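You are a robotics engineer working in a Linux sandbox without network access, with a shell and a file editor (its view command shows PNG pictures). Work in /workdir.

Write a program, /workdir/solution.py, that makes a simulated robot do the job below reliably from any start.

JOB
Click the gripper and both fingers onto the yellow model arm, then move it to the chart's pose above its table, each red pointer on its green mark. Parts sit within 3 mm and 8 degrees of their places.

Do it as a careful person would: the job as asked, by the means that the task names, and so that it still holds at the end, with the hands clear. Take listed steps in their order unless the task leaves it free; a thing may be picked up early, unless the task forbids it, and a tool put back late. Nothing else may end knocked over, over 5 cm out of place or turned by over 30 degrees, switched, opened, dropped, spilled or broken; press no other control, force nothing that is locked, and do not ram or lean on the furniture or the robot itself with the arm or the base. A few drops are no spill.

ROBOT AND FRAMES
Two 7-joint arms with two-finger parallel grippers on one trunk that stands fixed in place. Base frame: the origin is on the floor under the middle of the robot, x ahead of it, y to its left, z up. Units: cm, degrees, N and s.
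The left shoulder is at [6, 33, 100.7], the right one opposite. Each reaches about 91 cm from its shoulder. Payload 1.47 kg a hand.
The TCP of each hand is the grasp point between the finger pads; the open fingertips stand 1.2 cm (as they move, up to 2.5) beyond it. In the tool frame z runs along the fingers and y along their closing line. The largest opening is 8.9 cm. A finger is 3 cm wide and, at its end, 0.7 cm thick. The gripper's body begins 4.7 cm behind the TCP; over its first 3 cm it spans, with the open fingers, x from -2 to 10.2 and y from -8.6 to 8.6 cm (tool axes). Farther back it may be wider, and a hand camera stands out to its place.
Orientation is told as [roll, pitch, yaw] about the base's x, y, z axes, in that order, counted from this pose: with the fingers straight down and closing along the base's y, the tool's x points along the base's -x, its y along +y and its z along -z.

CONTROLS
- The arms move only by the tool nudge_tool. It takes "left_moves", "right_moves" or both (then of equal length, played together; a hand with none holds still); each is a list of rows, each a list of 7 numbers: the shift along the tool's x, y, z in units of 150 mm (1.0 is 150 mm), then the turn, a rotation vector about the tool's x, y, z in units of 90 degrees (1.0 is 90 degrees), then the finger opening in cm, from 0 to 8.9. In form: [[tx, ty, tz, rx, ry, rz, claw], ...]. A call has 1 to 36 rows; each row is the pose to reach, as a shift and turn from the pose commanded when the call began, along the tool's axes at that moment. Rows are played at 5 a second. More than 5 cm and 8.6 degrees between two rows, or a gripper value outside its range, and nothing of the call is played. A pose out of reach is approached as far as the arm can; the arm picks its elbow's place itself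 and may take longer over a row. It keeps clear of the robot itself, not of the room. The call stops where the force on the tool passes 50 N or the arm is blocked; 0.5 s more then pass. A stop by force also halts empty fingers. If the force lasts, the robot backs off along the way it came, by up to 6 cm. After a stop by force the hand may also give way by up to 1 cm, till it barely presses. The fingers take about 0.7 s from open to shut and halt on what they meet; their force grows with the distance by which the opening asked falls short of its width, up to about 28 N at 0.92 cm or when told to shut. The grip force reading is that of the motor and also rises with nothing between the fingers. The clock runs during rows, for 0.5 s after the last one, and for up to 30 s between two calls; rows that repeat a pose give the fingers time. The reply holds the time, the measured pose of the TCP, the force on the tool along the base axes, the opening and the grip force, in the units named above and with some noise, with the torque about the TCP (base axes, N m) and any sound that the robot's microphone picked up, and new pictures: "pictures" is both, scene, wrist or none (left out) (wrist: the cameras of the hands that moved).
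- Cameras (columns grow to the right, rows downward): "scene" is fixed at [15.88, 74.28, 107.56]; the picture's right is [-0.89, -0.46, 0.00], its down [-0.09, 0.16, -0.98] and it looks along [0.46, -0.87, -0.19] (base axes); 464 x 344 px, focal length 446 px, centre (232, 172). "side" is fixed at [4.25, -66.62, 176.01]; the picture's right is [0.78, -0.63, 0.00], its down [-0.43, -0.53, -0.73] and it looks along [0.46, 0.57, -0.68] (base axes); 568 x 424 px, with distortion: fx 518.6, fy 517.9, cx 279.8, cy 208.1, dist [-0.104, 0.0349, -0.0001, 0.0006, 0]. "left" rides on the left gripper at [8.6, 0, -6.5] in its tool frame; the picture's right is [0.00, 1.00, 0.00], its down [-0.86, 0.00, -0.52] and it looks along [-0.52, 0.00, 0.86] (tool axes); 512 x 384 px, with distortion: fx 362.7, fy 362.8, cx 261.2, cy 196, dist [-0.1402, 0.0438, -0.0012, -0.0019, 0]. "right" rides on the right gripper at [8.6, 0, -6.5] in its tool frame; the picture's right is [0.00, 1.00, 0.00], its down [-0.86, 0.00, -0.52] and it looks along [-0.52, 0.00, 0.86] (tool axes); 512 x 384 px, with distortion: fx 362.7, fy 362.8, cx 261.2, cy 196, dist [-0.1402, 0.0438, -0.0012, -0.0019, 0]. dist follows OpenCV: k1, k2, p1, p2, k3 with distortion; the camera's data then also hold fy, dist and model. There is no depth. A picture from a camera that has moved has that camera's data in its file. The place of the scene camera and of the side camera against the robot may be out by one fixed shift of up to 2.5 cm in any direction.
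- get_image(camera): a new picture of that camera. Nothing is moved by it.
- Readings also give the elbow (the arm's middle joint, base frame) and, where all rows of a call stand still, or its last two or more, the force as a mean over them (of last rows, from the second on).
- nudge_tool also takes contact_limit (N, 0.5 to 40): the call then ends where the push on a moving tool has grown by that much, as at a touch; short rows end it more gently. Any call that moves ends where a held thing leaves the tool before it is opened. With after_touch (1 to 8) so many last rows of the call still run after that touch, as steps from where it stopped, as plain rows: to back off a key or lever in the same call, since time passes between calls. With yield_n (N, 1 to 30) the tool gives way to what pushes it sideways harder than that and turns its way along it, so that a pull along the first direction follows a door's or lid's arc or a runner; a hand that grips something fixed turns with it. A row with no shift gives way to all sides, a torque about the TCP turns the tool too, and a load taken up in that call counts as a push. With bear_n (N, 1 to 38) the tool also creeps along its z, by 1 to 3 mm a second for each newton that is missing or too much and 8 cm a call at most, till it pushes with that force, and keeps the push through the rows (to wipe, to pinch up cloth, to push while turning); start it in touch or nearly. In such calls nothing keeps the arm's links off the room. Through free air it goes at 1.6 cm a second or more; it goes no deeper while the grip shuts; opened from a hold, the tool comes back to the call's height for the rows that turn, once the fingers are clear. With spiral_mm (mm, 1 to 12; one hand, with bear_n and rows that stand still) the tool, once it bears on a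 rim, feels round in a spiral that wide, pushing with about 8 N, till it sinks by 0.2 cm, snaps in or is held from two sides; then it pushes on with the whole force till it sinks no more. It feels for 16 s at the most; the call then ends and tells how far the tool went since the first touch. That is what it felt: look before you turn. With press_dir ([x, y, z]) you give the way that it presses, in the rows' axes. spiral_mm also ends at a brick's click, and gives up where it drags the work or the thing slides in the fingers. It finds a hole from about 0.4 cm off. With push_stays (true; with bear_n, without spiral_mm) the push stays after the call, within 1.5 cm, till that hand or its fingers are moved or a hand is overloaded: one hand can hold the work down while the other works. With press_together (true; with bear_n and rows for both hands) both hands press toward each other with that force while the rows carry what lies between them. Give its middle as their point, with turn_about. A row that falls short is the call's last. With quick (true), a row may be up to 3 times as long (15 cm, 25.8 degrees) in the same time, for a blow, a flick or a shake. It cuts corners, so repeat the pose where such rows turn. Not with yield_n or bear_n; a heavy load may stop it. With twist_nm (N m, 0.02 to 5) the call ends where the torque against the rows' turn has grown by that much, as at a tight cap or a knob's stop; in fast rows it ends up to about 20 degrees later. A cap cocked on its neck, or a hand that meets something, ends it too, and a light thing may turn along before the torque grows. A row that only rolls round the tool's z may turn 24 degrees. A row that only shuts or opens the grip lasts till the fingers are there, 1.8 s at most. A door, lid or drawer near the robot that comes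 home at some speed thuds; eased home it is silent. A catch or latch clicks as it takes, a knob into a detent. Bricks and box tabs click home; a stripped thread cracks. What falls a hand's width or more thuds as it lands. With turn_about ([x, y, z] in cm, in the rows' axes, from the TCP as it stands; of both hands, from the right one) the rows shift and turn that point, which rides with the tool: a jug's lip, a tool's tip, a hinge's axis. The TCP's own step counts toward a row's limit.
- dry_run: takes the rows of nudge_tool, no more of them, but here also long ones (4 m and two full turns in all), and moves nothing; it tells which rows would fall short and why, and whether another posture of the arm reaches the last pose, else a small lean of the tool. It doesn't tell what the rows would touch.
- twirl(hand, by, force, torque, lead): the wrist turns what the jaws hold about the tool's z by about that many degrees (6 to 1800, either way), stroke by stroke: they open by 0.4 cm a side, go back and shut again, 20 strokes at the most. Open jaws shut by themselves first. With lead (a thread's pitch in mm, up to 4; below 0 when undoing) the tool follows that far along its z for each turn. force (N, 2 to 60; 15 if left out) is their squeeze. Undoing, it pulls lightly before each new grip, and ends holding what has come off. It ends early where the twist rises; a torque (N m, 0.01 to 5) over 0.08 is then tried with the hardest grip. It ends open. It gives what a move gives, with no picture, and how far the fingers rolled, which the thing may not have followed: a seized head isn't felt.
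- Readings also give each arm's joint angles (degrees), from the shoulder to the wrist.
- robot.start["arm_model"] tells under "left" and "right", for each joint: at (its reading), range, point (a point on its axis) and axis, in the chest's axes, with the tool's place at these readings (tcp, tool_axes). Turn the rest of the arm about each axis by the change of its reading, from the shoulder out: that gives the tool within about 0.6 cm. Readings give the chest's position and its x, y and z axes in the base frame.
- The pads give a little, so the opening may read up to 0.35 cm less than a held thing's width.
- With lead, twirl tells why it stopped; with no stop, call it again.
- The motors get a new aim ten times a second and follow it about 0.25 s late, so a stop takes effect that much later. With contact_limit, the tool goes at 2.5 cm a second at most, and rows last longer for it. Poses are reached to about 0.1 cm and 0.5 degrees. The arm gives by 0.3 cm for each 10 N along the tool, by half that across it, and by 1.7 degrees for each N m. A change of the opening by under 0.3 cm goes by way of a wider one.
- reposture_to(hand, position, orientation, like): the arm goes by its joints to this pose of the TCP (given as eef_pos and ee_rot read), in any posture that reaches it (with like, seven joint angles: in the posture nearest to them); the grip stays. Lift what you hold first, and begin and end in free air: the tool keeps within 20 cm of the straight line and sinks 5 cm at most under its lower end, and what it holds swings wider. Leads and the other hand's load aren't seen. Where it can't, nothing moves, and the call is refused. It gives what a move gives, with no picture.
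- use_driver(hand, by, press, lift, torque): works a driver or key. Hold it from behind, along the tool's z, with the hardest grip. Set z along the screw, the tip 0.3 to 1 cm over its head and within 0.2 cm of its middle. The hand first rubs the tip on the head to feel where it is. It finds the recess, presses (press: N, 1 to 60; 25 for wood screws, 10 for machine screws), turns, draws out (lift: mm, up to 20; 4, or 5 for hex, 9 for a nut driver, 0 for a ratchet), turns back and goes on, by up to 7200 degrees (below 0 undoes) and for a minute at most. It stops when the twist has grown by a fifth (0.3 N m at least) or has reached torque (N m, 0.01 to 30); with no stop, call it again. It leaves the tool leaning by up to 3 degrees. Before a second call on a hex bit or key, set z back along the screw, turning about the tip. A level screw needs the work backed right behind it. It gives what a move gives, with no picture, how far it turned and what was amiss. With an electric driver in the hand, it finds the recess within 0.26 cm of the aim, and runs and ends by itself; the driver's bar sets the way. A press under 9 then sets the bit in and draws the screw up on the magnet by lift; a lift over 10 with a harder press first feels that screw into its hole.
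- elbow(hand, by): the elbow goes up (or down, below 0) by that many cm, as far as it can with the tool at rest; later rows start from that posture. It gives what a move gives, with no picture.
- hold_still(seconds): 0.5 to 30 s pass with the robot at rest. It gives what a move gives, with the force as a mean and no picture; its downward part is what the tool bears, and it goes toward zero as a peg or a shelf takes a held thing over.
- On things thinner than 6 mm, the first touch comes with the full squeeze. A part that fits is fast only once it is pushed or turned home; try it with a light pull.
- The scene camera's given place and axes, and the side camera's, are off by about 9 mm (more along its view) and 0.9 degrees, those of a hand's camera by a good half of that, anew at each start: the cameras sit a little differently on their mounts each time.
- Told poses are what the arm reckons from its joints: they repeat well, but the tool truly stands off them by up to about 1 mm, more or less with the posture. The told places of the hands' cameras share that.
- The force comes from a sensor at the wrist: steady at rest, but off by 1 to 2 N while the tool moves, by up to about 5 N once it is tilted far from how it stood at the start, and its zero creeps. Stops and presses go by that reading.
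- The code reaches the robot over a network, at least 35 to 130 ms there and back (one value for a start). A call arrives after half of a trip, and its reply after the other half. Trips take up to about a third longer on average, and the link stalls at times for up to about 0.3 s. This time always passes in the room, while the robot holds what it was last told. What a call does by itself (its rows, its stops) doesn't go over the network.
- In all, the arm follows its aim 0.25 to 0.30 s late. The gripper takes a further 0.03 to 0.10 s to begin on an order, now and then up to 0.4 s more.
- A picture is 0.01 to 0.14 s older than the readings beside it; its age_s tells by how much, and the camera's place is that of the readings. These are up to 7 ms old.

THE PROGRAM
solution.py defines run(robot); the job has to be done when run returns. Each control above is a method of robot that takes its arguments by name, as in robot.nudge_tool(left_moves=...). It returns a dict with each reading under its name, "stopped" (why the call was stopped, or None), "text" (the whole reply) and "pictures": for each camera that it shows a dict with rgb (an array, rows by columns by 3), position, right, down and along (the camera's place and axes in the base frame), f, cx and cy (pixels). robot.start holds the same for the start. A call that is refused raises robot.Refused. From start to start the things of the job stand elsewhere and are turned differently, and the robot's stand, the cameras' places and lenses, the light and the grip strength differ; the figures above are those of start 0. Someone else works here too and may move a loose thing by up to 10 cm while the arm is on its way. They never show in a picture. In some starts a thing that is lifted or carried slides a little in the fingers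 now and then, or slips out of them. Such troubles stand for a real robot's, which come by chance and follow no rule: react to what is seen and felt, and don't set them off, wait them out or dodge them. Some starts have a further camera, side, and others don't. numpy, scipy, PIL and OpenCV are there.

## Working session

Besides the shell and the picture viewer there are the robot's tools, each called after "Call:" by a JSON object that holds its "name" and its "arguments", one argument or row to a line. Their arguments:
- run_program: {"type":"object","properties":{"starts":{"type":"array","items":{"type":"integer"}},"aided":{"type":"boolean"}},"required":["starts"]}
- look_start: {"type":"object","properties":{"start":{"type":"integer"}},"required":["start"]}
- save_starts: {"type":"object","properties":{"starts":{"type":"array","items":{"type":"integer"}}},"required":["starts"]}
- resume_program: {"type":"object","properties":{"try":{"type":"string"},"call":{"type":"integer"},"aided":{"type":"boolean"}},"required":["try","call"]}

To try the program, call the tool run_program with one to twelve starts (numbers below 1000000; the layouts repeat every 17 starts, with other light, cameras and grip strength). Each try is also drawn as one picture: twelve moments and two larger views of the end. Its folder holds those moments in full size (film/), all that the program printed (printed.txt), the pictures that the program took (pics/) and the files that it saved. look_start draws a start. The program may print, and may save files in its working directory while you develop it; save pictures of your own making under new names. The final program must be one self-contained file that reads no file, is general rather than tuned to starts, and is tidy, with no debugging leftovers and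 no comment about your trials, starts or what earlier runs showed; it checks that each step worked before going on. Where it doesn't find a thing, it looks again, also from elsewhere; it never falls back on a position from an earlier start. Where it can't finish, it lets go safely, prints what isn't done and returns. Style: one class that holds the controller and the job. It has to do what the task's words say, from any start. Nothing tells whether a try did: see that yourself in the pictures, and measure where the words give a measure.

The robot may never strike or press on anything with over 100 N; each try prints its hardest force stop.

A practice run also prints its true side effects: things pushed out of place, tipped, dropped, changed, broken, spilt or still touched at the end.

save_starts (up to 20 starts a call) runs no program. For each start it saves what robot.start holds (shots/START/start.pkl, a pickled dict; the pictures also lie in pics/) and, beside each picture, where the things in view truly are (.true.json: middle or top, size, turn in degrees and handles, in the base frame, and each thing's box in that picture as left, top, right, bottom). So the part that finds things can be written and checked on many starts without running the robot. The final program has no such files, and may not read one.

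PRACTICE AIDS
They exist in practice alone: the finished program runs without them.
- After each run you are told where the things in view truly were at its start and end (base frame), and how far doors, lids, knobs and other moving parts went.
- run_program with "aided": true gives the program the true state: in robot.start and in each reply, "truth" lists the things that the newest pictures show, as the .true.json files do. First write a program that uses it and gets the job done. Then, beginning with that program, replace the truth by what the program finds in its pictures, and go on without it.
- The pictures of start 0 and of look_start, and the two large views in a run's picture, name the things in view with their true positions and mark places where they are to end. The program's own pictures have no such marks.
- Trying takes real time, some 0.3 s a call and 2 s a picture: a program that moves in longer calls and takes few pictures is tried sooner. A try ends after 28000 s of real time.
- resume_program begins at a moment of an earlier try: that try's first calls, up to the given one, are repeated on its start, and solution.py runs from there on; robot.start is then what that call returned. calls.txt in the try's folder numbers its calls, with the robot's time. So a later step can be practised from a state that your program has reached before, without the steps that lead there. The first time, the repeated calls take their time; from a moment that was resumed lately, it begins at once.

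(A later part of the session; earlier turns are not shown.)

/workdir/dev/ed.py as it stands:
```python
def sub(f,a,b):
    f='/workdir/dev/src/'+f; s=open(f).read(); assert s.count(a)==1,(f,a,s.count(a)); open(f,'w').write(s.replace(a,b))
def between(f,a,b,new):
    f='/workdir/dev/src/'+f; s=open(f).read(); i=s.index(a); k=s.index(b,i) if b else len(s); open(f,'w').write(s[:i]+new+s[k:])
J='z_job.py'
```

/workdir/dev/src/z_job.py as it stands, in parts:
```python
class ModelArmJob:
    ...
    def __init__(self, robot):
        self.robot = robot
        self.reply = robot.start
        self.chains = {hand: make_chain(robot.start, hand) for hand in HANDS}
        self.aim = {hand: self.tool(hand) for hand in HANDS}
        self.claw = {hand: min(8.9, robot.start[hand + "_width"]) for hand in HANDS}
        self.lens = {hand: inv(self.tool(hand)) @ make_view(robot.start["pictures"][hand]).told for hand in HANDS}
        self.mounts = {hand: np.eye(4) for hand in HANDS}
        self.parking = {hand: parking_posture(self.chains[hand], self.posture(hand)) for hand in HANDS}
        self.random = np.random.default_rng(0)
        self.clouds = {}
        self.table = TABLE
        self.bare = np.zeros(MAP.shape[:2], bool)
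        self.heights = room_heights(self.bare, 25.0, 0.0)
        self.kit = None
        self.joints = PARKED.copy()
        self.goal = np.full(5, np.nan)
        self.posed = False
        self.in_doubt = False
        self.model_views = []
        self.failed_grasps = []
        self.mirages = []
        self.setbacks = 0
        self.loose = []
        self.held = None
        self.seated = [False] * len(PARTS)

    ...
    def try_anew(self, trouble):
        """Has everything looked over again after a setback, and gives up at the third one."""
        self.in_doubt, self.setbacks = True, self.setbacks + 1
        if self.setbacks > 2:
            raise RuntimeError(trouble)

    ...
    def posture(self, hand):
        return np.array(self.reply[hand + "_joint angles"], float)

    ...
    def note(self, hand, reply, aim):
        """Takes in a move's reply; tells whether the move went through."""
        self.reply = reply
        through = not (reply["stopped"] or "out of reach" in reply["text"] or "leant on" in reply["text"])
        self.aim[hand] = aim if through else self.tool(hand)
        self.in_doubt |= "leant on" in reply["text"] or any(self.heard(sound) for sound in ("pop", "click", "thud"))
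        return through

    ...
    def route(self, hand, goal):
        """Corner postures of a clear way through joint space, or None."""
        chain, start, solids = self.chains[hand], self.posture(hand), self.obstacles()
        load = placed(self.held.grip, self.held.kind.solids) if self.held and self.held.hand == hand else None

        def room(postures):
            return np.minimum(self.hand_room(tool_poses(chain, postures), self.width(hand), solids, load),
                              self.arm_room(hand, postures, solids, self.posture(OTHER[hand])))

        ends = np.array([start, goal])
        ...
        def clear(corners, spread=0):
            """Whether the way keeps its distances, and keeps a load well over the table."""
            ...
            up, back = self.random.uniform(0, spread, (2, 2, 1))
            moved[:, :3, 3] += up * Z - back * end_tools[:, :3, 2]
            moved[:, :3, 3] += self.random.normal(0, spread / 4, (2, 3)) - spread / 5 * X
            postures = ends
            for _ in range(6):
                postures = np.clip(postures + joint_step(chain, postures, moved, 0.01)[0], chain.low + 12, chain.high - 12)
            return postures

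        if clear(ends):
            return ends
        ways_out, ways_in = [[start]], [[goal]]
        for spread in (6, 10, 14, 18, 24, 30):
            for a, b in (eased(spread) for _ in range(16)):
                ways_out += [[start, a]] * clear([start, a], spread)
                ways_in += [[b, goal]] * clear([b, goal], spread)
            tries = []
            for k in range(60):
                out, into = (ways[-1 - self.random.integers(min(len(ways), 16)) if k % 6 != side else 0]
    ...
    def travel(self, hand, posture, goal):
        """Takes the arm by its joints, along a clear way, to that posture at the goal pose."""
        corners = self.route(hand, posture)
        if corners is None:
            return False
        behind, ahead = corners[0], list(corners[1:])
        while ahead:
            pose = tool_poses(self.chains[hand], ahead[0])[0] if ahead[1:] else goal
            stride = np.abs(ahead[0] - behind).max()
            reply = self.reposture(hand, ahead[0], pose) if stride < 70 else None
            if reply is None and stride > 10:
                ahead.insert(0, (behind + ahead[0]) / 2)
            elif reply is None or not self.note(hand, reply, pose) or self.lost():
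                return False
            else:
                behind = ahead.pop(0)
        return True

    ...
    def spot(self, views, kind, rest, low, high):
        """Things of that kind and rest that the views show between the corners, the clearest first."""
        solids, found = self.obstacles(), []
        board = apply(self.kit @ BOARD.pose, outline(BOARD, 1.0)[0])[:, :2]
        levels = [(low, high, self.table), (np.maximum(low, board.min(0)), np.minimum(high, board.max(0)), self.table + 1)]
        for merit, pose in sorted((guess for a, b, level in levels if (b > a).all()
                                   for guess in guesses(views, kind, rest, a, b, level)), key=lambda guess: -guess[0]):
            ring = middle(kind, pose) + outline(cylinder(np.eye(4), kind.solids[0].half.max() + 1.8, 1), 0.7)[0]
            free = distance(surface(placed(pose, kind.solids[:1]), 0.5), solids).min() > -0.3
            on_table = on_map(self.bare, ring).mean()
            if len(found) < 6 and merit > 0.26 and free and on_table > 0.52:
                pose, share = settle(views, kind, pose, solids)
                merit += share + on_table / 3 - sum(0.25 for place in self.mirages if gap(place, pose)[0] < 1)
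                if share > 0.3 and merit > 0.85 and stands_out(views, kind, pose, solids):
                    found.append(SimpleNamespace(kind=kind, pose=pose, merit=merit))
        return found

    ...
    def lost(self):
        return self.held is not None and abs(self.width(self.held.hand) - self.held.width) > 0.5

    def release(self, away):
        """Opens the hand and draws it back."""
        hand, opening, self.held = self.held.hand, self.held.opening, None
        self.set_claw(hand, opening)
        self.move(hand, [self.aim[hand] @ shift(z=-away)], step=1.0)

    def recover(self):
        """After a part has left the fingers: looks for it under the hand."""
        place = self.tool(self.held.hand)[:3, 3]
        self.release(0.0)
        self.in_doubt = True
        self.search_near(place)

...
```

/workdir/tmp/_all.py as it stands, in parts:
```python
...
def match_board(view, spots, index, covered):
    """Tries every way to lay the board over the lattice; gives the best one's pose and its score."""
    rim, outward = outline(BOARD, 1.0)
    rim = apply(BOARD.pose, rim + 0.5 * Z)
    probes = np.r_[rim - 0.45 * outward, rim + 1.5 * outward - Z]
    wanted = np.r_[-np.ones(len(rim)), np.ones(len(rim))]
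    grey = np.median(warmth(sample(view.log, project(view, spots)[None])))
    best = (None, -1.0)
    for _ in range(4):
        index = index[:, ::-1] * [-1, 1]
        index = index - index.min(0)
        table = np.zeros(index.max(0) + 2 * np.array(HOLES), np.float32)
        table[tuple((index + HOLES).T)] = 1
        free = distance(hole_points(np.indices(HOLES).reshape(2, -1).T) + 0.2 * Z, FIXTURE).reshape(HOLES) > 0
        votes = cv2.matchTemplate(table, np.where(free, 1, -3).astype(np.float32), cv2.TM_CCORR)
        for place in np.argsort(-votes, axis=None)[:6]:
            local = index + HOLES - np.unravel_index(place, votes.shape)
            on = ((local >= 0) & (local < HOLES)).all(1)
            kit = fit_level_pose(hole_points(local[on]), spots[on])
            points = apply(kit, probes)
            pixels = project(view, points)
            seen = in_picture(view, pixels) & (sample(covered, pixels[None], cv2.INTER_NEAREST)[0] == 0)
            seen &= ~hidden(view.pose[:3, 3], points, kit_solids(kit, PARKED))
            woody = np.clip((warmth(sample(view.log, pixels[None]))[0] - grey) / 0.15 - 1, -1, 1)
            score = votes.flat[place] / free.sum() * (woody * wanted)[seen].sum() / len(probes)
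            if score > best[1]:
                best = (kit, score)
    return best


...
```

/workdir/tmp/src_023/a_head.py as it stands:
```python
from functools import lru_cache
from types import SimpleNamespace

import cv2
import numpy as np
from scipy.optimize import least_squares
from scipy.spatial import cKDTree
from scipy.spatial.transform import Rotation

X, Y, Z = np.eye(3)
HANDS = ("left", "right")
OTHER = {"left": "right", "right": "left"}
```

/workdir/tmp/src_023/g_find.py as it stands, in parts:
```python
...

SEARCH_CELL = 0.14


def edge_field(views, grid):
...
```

View /workdir/runs/030_start69/film.png

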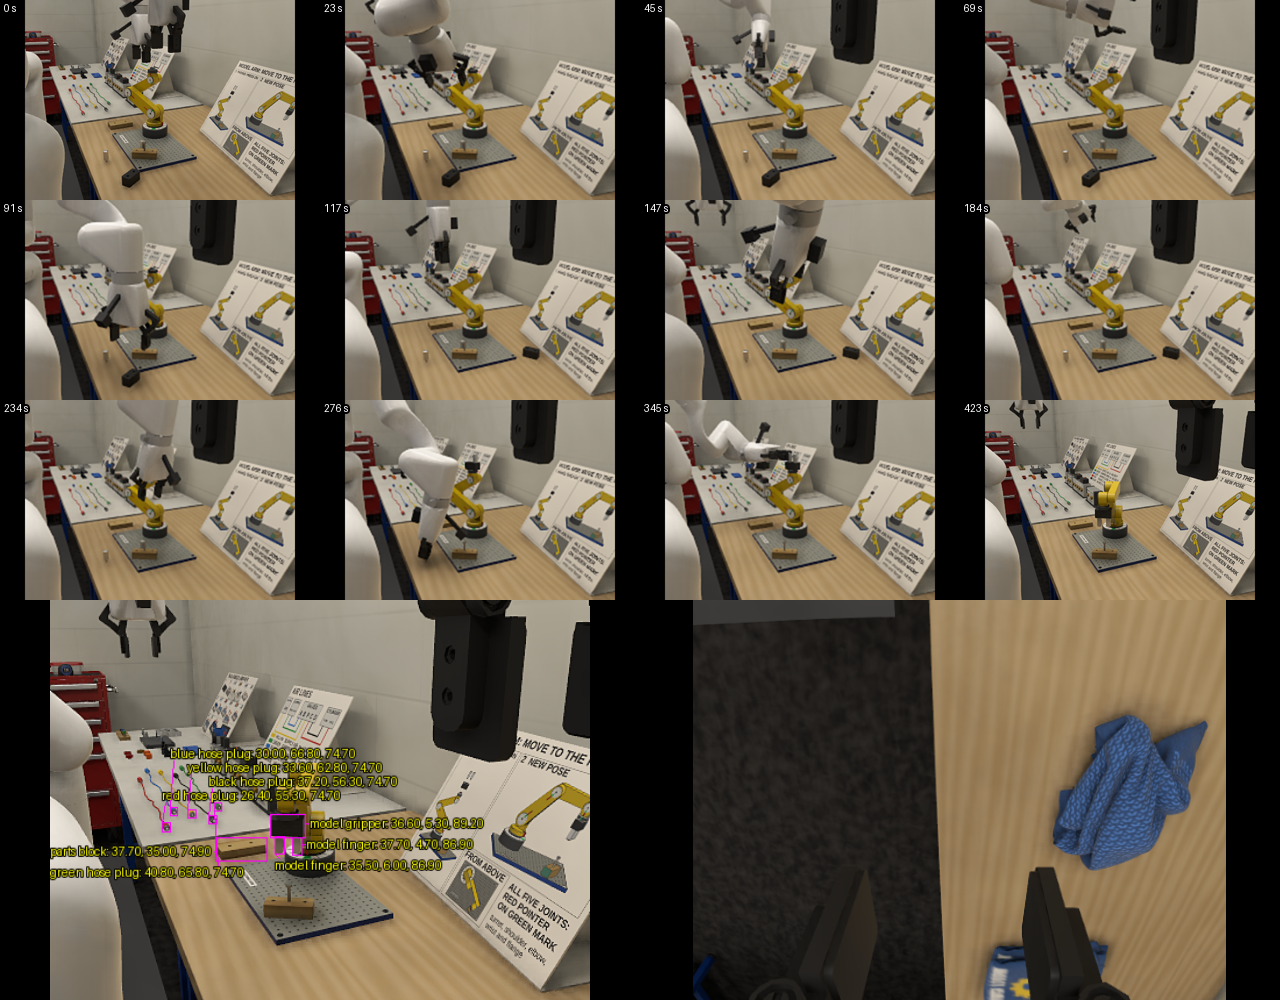

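```bash
cd /workdir/dev; cat > /workdir/tmp/edit7.py <<'E'
from ed import *
sub(J,"        self.mirages = []\n","        self.mirages = []\n        self.least_merit = FAINT_FIND\n        self.refused = False\n")
sub(J,"""        self.in_doubt, self.setbacks = True, self.setbacks + 1
""","""        self.in_doubt, self.setbacks = True, self.setbacks + 1
        self.least_merit = max(FAINT_FIND, self.least_merit - 0.15)
""")
sub(J,"merit > 0.85 and stands_out","merit > self.least_merit and stands_out")
sub(J,'''        """After a part has left the fingers: looks for it under the hand."""''','''        """After a part has left the fingers: looks for it under the hand. It may lie anywhere, so only clear finds count."""''')
sub(J,"""        self.release(0.0)
        self.in_doubt = True
""","""        self.release(0.0)
        self.in_doubt, self.least_merit = True, CLEAR_FIND
""")
sub('g_find.py',"SEARCH_CELL = 0.14\n","SEARCH_CELL = 0.14\nFAINT_FIND, CLEAR_FIND = 0.85, 1.15\n")
sub(J,"        if clear(ends):\n","        if not self.refused and clear(ends):\n")
sub(J,"""        corners = self.route(hand, posture)
        if corners is None:
""","""        corners, self.refused = self.route(hand, posture), False
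        if corners is None:
""")
sub(J,"""            elif reply is None or not self.note(hand, reply, pose) or self.lost():
                return False
""","""            elif reply is None or not self.note(hand, reply, pose) or self.lost():
                self.refused = reply is None
                return False
""")
sub(J,'''"""Corner postures of a clear way through joint space, or None."""''','''"""Corner postures of a clear way through joint space, or None. After a refusal it is never the straight one."""''')
sub(J,"""        for _ in range(4):
            if np.abs(self.posture(hand) - posture)""","""        for _ in range(8):
            if np.abs(self.posture(hand) - posture)""")
E
PYTHONPATH=. python3 /workdir/tmp/edit7.py; cd ../runs; for s in 63 65 71; do echo $s; grep -B2 "^pick.*False" 030_start$s/log.txt | grep -v "^search_near\|^--" | sed -e 's/parts block[^|]*|\?//; s/array//g; s/ cpu [0-9]*//' | cut -c 1-170; done
```

```text
63
take_stock [298-298 v53]  finger [-10.57   1.92] z1.0 m1.08 err [-10.38   3.5  -25.69] tilt 0/0
pick [265-298 v53] (False, 'left', 'total 2.6 lean 30 open 3.4', ([ nan, 0.08, 0.41]), None)
take_stock [322-322 v58]  finger [-0.13  5.1 ] z1.0 m0.99 err [  0.06   6.69 -25.72] tilt 0/0
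pick [298-322 v58] (False, 'right', 'total 3.6 lean 15 open 3.4', ([0.23, 0.27,  nan]), None)
take_stock [370-370 v63] 
pick [333-370 v63] (False, 'left', 'total 4.4 lean 45 open 3.4', ([0.77, 0.68, 0.85]), None)
65
take_stock [144-144 v26]  finger [-20.29  -1.78] z1.0 m1.26 err [ 0.09 -0.05  0.01] tilt 0/0 | finger [-11.22  -0.58] z0.0 m1.11 err [ 9.14  0.05 -0.28] tilt 0/90
pick [117-144 v26] (False, 'left', 'total 3.3 lean 45 open 3.4', ([nan, nan, 0.4]), None)
take_stock [171-171 v31]  finger [-20.29  -1.78] z1.0 m1.26 err [ 0.09 -0.05  0.01] tilt 0/0 | finger [0.21 4.78] z1.0 m1.22 err [20.59  6.51  1.03] tilt 0/0
pick [144-171 v31] (False, 'left', 'total 3.1 lean 0 open 3.4', ([0.23,  nan,  nan]), None)
take_stock [279-279 v50]  finger [-7.68  0.19] z0.0 m1.56 err [ 0.11  0.03 -0.03] tilt 90/90
pick [245-279 v50] (False, 'left', 'total 4.2 lean 45 open 3.4', ([0.65,  nan, 0.69]), None)
71
take_stock [157-157 v29]  finger [-16.55 -21.06] z1.0 m1.28 err [-0.1  -0.11 -0.07] tilt 0/0 | finger [-11.42  -0.48] z0.0 m1.11 err [ 5.03 19.37 -0.42] tilt 0/90
pick [134-157 v29] (False, 'left', 'total 3.3 lean 45 open 3.4', ([ nan,  nan, 0.49]), None)
take_stock [182-182 v34]  finger [-16.55 -21.06] z1.0 m1.28 err [-0.1  -0.11 -0.07] tilt 0/0 | finger [0.16 4.9 ] z1.0 m1.11 err [-8.69 28.44  2.2 ] tilt 90/0
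pick [157-182 v34] (False, 'left', 'total 3.1 lean 0 open 3.4', ([0.43,  nan,  nan]), None)
take_stock [233-233 v42] 
pick [212-233 v42] (False, 'left', 'total 4.0 lean 45 open 3.4', ([0.76, 0.68]), None)
```

```bash
cd /workdir/dev; ls; wc -l src/*; cat build.py; ls /workdir; ls /workdir/tries 2>/dev/null | tail
```

```text
balls.txt
build.py
crop.py
devbase.py
e1.py
e10.py
e11.py
e12.py
e13.py
e14.py
e15.py
e2.py
e3.py
e4.py
e5.py
e6.py
e7.py
e8.py
e9.py
ed.py
harness.py
lib0.py
load.py
sheet.py
src
summ.py
t1.py
t10.py
t11.py
t12.py
t13.py
t14.py
t15.py
t16.py
t17.py
t18.py
t19.py
t2.py
t20.py
t21.py
t22.py
t23.py
t24.py
t25.py
t26.py
t27.py
t3.py
t4.py
t5.py
t6.py
t7.py
t8.py
t9.py
t_ik.py
vis0.py
   13 src/a_head.py
  180 src/b_geom.py
  166 src/c_shapes.py
  209 src/d_cam.py
   65 src/d_edge.py
  123 src/e_kin.py
   47 src/f_room.py
  137 src/g_find.py
  884 src/z_job.py
 1824 total
import glob,sys
src=''.join(open(f).read() for f in sorted(glob.glob('/workdir/dev/src/*.py')))
if len(sys.argv)>1:
    src+='\n\n'+open('/workdir/dev/devbase.py').read()+'\n\n'+open(sys.argv[1]).read()
else:
    src+='\n\ndef run(robot):\n    ModelArmJob(robot).run()\n'
open('/workdir/solution.py','w').write(src)
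compile(src,'solution.py','exec'); print(len(src.split('\n')),'lines')
dev
pics
runs
shots
solution.py
start0
tmp
```

```bash
cd /workdir/dev; cat src/a_head.py src/b_geom.py src/e_kin.py src/f_room.py
```

```text
from functools import lru_cache
from itertools import product
from types import SimpleNamespace

import cv2
import numpy as np
from scipy.optimize import least_squares
from scipy.spatial import cKDTree
from scipy.spatial.transform import Rotation

X, Y, Z = np.eye(3)
HANDS = ("left", "right")
OTHER = {"left": "right", "right": "left"}


# ---------------------------------------------------------------------------- poses and solids

def unit(v):
    return np.asarray(v, float) / np.linalg.norm(v, axis=-1, keepdims=True)


def frame(origin=(0, 0, 0), axes=np.eye(3)):
    pose = np.eye(4)
    pose[:3, :3], pose[:3, 3] = axes, origin
    return pose


def shift(x=0.0, y=0.0, z=0.0):
    return frame((x, y, z))


def turn(axis, degrees):
    return frame(axes=Rotation.from_rotvec(np.radians(degrees) * np.asarray(axis)).as_matrix())


def small_move(step):
    """The pose for a shift (cm) and a rotation vector (degrees)."""
    return frame(step[:3], Rotation.from_rotvec(np.radians(step[3:6])).as_matrix())


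def inv(pose):
    return np.linalg.inv(pose)


def apply(pose, points):
    return np.asarray(points, float) @ np.swapaxes(pose[..., :3, :3], -1, -2) + (
        pose[:3, 3] if pose.ndim == 2 else pose[..., None, :3, 3])


def difference(a, b):
    """Shift (cm) and rotation vector (degrees) from pose a to pose b, in the axes of a."""
    step = inv(a) @ b
    return np.r_[step[:3, 3], np.degrees(Rotation.from_matrix(step[:3, :3]).as_rotvec())]


def gap(a, b):
    step = difference(a, b)
    return np.linalg.norm(step[:3]), np.linalg.norm(step[3:])


def roll_pitch_yaw(pose):
    yaw = np.degrees(np.arctan2(pose[1, 0], pose[0, 0]))
    rest = turn(Z, -yaw) @ pose
    return [np.degrees(np.arctan2(-rest[1, 2], rest[1, 1])), np.degrees(np.arctan2(-rest[2, 0], rest[0, 0])), yaw]


def interpolate(poses, step=2.0, angle=5.0):
    """The poses with enough others between them."""
    out = [poses[0]]
    for a, b in zip(poses, poses[1:]):
        far, turned = gap(a, b)
        count = int(max(1, np.ceil(far / step - 1e-6), np.ceil(turned / angle - 1e-6)))
        out += [a @ small_move(difference(a, b) * k / count) for k in range(1, count + 1)]
    return out


def solid(pose, size, radius=0.0):
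    """A box whose edges along z are rounded; this also gives cylinders and links."""
    return SimpleNamespace(pose=pose, half=np.asarray(size, float) / 2, radius=radius)


def cylinder(pose, radius, length):
    return solid(pose, (2 * radius, 2 * radius, length), radius)


def bar(a, b, width, depth):
    """A bar with round ends from a to b, both in the y-z plane; its depth lies along x."""
    along = unit(np.subtract(b, a))
    pose = frame(np.add(a, b) / 2, np.column_stack([along, np.cross(X, along), X]))
    return solid(pose, (np.linalg.norm(np.subtract(b, a)) + width, width, depth), width / 2)


def placed(pose, solids):
    return [solid(pose @ s.pose, 2 * s.half, s.radius) for s in solids]


def distance(points, solids):
    """Signed distance of each point to the nearest solid."""
    points = np.asarray(points, np.float32)
    nearest = np.full(points.shape[:-1], 1e3, np.float32)
    for s in solids:
        pose = s.pose.astype(np.float32)
        d = np.abs((points - pose[:3, 3]) @ pose[:3, :3]) - (s.half - s.radius * (X + Y)).astype(np.float32)
        x, y, z = d[..., 0], d[..., 1], d[..., 2]
        flat = np.hypot(np.maximum(x, 0), np.maximum(y, 0)) + np.minimum(np.maximum(x, y), 0) - np.float32(s.radius)
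        full = np.hypot(np.maximum(flat, 0), np.maximum(z, 0)) + np.minimum(np.maximum(flat, z), 0)
        np.minimum(nearest, full, out=nearest)
    return nearest


def hidden(eye, points, solids, spare=0.05):
    """Whether a solid lies on the line of sight from the eye to each point."""
    points = np.asarray(points, float)
    blocked = np.zeros(len(points), bool)
    end = 1 - spare / np.linalg.norm(points - eye, axis=1)
    for s in solids:
        start = (eye - s.pose[:3, 3]) @ s.pose[:3, :3]
        ray = (points - eye) @ s.pose[:3, :3] + 1e-12
        one, other = (-s.half - start) / ray, (s.half - start) / ray
        enter = np.maximum(np.minimum(one, other).max(1), 0)
        leave = np.minimum(np.maximum(one, other).min(1), end)
        hit = np.flatnonzero((enter < leave) & ~blocked)
        if s.radius > 0.35 and len(hit):
            share = enter[hit, None] + (leave - enter)[hit, None] * np.linspace(0.05, 0.95, 9)
            inside = distance(eye + share[..., None] * (points[hit] - eye)[:, None], [s])
            hit = hit[inside.min(1) < -0.01]
        blocked[hit] = True
    return blocked


def outline(s, spacing):
    """Points round the solid's cross-section, with their outward normals."""
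    return rounded_rectangle(*(s.half[:2] - s.radius), s.radius, spacing)


@lru_cache(maxsize=None)
def rounded_rectangle(a, b, r, spacing):
    points, normals = [], []
    for k, (reach, side) in enumerate([(a, b), (b, a), (a, b), (b, a)]):
        out = turn(Z, 90 * k)[:3, 0]
        along = np.cross(Z, out)
        count = int(np.ceil(2 * side / spacing - 1e-6))
        for t in (np.arange(count) + 0.5) / max(count, 1):
            points.append(out * (reach + r) + along * side * (2 * t - 1))
            normals.append(out)
        count = max(int(r > 0), round(r * np.pi / 2 / spacing))
        for t in (np.arange(count) + 0.5) / max(count, 1) * np.pi / 2:
            normals.append(out * np.cos(t) + along * np.sin(t))
            points.append(out * reach + along * side + r * normals[-1])
    return np.array(points), np.array(normals)


def contours(solids, eye, spacing):
    """Points on the edges and silhouettes that the solids turn toward the eye, with the edges' directions."""
    points, directions = [], []
    for s in solids:
        local = (eye - s.pose[:3, 3]) @ s.pose[:3, :3]
        rim, normals = outline(s, spacing)
        facing = ((local - rim) * normals).sum(1) > 0
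        lines = []
        for end in (-1, 1):
            shown = facing | (end * local[2] > s.half[2])
            lines.append((rim[shown] + end * s.half[2] * Z, np.cross(Z, normals[shown])))
        count = int(np.ceil(2 * s.half[2] / spacing))
        heights = ((np.arange(count) + 0.5) * 2 / count - 1)[:, None] * s.half[2] * Z
        for quadrant in np.array([[1, 1], [-1, 1], [-1, -1], [1, -1]]):
            corner = quadrant * (s.half[:2] - s.radius)
            away = local[:2] - corner
            if s.radius == 0:
                feet = [corner] if (away * quadrant > 0).any() else []
            else:
                swing = np.arccos(min(1.0, s.radius / (np.linalg.norm(away) + 1e-9)))
                outs = [np.array([np.cos(a), np.sin(a)]) for a in np.arctan2(away[1], away[0]) + [-swing, swing]]
                feet = [corner + s.radius * out for out in outs if (out * quadrant > 0).all()]
            lines += [(heights + [*foot, 0], np.tile(Z, (count, 1))) for foot in feet]
        points += [apply(s.pose, line) for line, _ in lines]
        directions += [along @ s.pose[:3, :3].T for _, along in lines]
    return np.concatenate(points), np.concatenate(directions)


def surface(solids, spacing):
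    """Points spread over the solids' surfaces, corners included."""
    clouds = []
    for s in solids:
        grid = np.meshgrid(*[np.linspace(-h, h, int(np.ceil(2 * h / spacing)) + 1) for h in s.half])
        points = np.stack(grid, -1).reshape(-1, 3)
        points = points[(np.abs(points) > s.half - 1e-6).any(1)]
        core = np.clip(points[:, :2], s.radius - s.half[:2], s.half[:2] - s.radius)
        beyond = np.linalg.norm(points[:, :2] - core, axis=1, keepdims=True)
        points[:, :2] = core + (points[:, :2] - core) * np.minimum(1, s.radius / np.maximum(beyond, 1e-9))
        clouds.append(apply(s.pose, points))
    cloud = np.concatenate(clouds)
    return cloud[distance(cloud, solids) > -0.1]


# ---------------------------------------------------------------------------- the robot's arms

FINGERS_DOWN = frame(axes=np.diag([-1.0, 1.0, -1.0]))
# Balls round the right arm, whose mirror image the left one is: the link, the place seen from the shoulder with
# all joints at zero, and the radius.
BALLS = np.array([
    [0, 0, 0, 0, 7.5], [1, 0, 7, 0, 7], [1, 0, 6, 9, 6], [1, 0, 0, 16, 6], [2, 1, 0, 23, 6], [2, 5.3, 2, 29.3, 6],
    [3, 5.3, -8.5, 29.3, 6], [3, 1, -5.5, 35, 5.2], [3, -2.5, 0, 39, 5.2], [4, -2.5, 0, 45, 5.2], [4, -2.5, 0, 50, 5.2],
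    [4, -2.5, -1, 57, 4.8], [4, -2.5, -4.5, 55, 4.8], [4, -2.5, -7, 59.5, 4.5], [4, -2.5, -7, 63.5, 4.8],
    [5, -2.5, 1.2, 63.5, 5.2], [5, -10.1, 0, 61.5, 5.6], [5, -9, 0, 68, 5.6], [6, -10.1, 0, 74, 5.2]])
HAND_BALLS = np.array([[0, 0, -12, 6.5], [0, 0, -5.5, 8.5], [0, 0, 0, 5.5], [8.5, 0, -8.5, 3.5]])
BALL_LINKS = np.r_[BALLS[:, 0], np.full(len(HAND_BALLS), 7)].astype(int)
BALL_RADII = np.r_[BALLS[:, 4], HAND_BALLS[:, 3]]


def make_chain(start, hand):
    model = start["arm_model"][hand]
    chest = frame(start["chest position"], np.transpose(start["chest axes"]))
    left, _, right = np.linalg.svd(np.transpose(model["tool_axes"]))
    axes = unit(model["axis"] @ chest[:3, :3].T)
    low, high = np.transpose(model["range"])
    chain = SimpleNamespace(axes=axes, skews=np.cross(np.eye(3), axes[:, None]), points=apply(chest, model["point"]),
                            at=np.array(model["at"]), low=low, high=high, tool=chest @ frame(model["tcp"], left @ right))
    upright = link_poses(chain, np.zeros((1, 7)))[0]
    places = chain.points[0] + BALLS[:, 1:4] * [1, -1 if hand == "left" else 1, 1] @ chest[:3, :3].T
    chain.balls = np.r_[[apply(inv(upright[link]), place) for link, place in zip(BALL_LINKS, places)], HAND_BALLS[:, :3]]
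    return chain


def link_poses(chain, postures):
    """For each posture, how the seven links have moved from where the chain has them, and the tool's pose."""
    angles = np.radians(postures - chain.at)[..., None, None]
    poses = np.tile(np.eye(4), (len(postures), 8, 1, 1))
    poses[:, :7, :3, :3] += np.sin(angles) * chain.skews + (1 - np.cos(angles)) * (chain.skews @ chain.skews)
    poses[:, :7, :3, 3] = chain.points - (poses[:, :7, :3, :3] @ chain.points[..., None])[..., 0]
    poses[:, 7] = chain.tool
    for k in range(1, 8):
        poses[:, k] = poses[:, k - 1] @ poses[:, k]
    return poses


def tool_poses(chain, postures):
    return link_poses(chain, np.reshape(postures, (-1, 7)))[:, 7]


def arm_balls(chain, postures):
    poses = link_poses(chain, np.reshape(postures, (-1, 7)))[:, BALL_LINKS]
    return (poses[..., :3, :3] @ chain.balls[..., None])[..., 0] + poses[..., :3, 3]


def joint_step(chain, postures, goals, damping):
    """The least joint motion toward the goal poses, as the arm itself picks it; also the miss and the Jacobian."""
    poses = link_poses(chain, postures)
    tools, axes = poses[:, 7], (poses[:, :7, :3, :3] @ chain.axes[..., None])[..., 0]
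    points = (poses[:, :7, :3, :3] @ chain.points[..., None])[..., 0] + poses[:, :7, :3, 3]
    spin = goals[..., :3, :3] @ np.swapaxes(tools[:, :3, :3], 1, 2)
    sine = (spin[:, [2, 0, 1], [1, 2, 0]] - spin[:, [1, 2, 0], [2, 0, 1]]) / 2
    size = np.linalg.norm(sine, axis=1, keepdims=True) + 1e-9
    angle = np.arctan2(size, (np.trace(spin, axis1=1, axis2=2)[:, None] - 1) / 2)
    miss = np.c_[(goals[..., :3, 3] - tools[:, :3, 3]) / 30, sine / size * angle]
    jacobian = np.concatenate([np.cross(axes, tools[:, None, :3, 3] - points) / 30, axes], 2)
    gram = np.swapaxes(jacobian, 1, 2) @ jacobian
    step = np.degrees(jacobian @ np.linalg.solve(gram + damping * np.eye(6), miss[..., None]))[..., 0]
    step *= np.minimum(1, 25 / (np.abs(step).max(1, keepdims=True) + 1e-9))
    return step, np.linalg.norm(miss, axis=1), gram


def strain(chain, postures, gram):
    """How awkward each posture is; infinite near a joint's end or where the arm is stretched or folded."""
    room = np.minimum(postures - chain.low, chain.high - postures)
    room[:, 3] = np.minimum(postures[:, 3] - 24, 180 - postures[:, 3])
    agility = np.sqrt(np.abs(np.linalg.eigvalsh(gram)[:, 0]))
    cost = (np.maximum(0, 40 - room) ** 2).sum(1) / 500 + np.maximum(0, 0.25 - agility) * 12
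    cost += (postures[:, 2] / 90) ** 2 * 0.6
    return np.where((room.min(1) > 15) & (agility > 0.07) & (np.abs(postures[:, 2]) < 125), cost, np.inf)


def solve_postures(chain, goals, now):
    """Several postures for each goal pose, with their strain."""
    toward = goals[:, :3, 3] - 25 * goals[:, :3, 2] - chain.points[0]
    heading = np.degrees(np.arctan2(toward[:, 1], toward[:, 0])) * chain.axes[0, 2]
    seeds = np.array([[swing, -abs(swing) / 3, -swing * 0.8, 110, roll, bend, 0]
                      for swing in (-40, 0, 40, 80) for roll, bend in ((0, 70), (-120, 60), (120, 60), (0, -40))], float)
    seeds = seeds + heading[:, None, None] * np.eye(7)[0]
    postures = np.concatenate([seeds, np.tile(now, (len(goals), 1, 1))], 1)
    count = postures.shape[1]
    postures, goals = postures.reshape(-1, 7), np.repeat(goals, count, 0)
    for k in range(26):
        step, miss, gram = joint_step(chain, postures, goals, 0.02 if k < 14 else 1e-4)
        postures = postures + step
        postures[:, ::2] = (postures[:, ::2] + 180) % 360 - 180
        postures[:, 1::2] = np.clip(postures[:, 1::2], chain.low[1::2] + [16, 40, 16], chain.high[1::2] - 16)
    cost = np.where(miss < 1e-3, strain(chain, postures, gram), np.inf)
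    return postures.reshape(-1, count, 7), cost.reshape(-1, count)


def parking_posture(chain, now):
    """An easy posture with the hand raised beside its shoulder, clear of the table."""
    side = np.sign(chain.points[0, 1])
    goals = np.array([shift(24, side * 52, 114) @ turn(Z, yaw) @ FINGERS_DOWN for yaw in range(0, 360, 45)])
    postures, costs = solve_postures(chain, goals, now)
    return postures.reshape(-1, 7)[np.argmin(costs + np.abs(postures - now).max(2) / 200)]


def follow(chain, postures, path):
    """The postures that the arm goes through along the path from each of these, and the worst strain."""
    trail, worst = [], np.zeros(len(postures))
    for goal in path:
        for _ in range(3):
            step, miss, gram = joint_step(chain, postures, goal, 1e-4)
            postures = postures + step
        worst = np.maximum(worst, np.where(miss < 2e-3, strain(chain, postures, gram), np.inf))
        trail.append(postures)
    return np.stack(trail, 1), worst


def straight(corners, step=3.0):
    """Postures along straight lines in joint space."""
    lines = [np.linspace(a, b, int(np.abs((b - a) * [1, 1, 1, 0.8, 0.6, 0.6, 0.3]).max() / step) + 2)
             for a, b in zip(corners, corners[1:])]
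    return np.concatenate(lines)


# ---------------------------------------------------------------------------- the room round the kit

TABLE = 74.0
TALLEST = 27.5
GROUND_SPARE = 0.3  # The ground's height is known well, so a hand may come nearer to it than to other things.
MAP_CELL = 1.0
MAP = plan_grid((0, -100), (115, 100), MAP_CELL, TABLE)
# Per hand: where its camera stands, what it looks at (both in the kit's frame) and how it is rolled.
SURVEY = {
    "right": [((-27, -14, 36), (-8, -10, 0), -10), ((-22, -30, 36), (-9, -25, 0), -50),
              ((-9, -32, 30), (-5, -10, 0), 0), ((-13, -10, 34), (-8, -10, 0), -130), ((-26, 2, 26), (-7, -9, 0), -70)],
    "left": [((-28, 2, 34), (-10, -2, 0), 10), ((-14, 24, 31), (-5, 2, 0), -10), ((-8, 17, 35), (-1, 8, 0), 150),
             ((-15, -3, 34), (-11, -4, 0), 130), ((-24, -14, 26), (-6, -5, 0), 70)]}


def disc(radius):
    return cv2.getStructuringElement(cv2.MORPH_ELLIPSE, (2 * radius + 1,) * 2)


def on_map(values, points):
    cells = np.clip(((points[..., :2] - MAP[0, 0, :2]) / MAP_CELL).round().astype(int), 0, np.array(MAP.shape[:2]) - 1)
    return values[cells[..., 0], cells[..., 1]]


def bare_table(view, kit, joints):
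    """The cells of the map where the view shows plain wood."""
    covered = silhouette(view, own_fingers(view) + kit_solids(kit, joints), 3)
    image, valid = from_above(view, MAP, covered)
    board = valid & (distance(MAP + 0.5 * Z, placed(kit, [BOARD])) < 0)
    if board.sum() < 30:
        return np.zeros(MAP.shape[:2], bool)
    tint = warmth(image) - np.median(warmth(image)[board])
    wood = valid & (tint > 0.25) & (tint < 1.0) & (image.mean(2) > np.median(image.mean(2)[board]) - 0.7)
    return cv2.morphologyEx(wood.astype(np.uint8), cv2.MORPH_OPEN, disc(2)) > 0


def room_heights(bare, front, left):
    """How high things may stand on each cell.

    Whatever is not known as bare rises from its edge more steeply than the leaning chart does, and upright at its sides.
    """
    bare = cv2.morphologyEx((bare | (MAP[..., 0] < front)).astype(np.uint8), cv2.MORPH_CLOSE, disc(4))
    heights = np.minimum(TALLEST, 2.2 * MAP_CELL * cv2.distanceTransform(1 - bare, cv2.DIST_L2, 3))
    walls = cv2.dilate(heights * (MAP[..., 1] < left), np.ones((1, 19), np.uint8)) * (1 - bare)
    return np.maximum(heights, walls)
```

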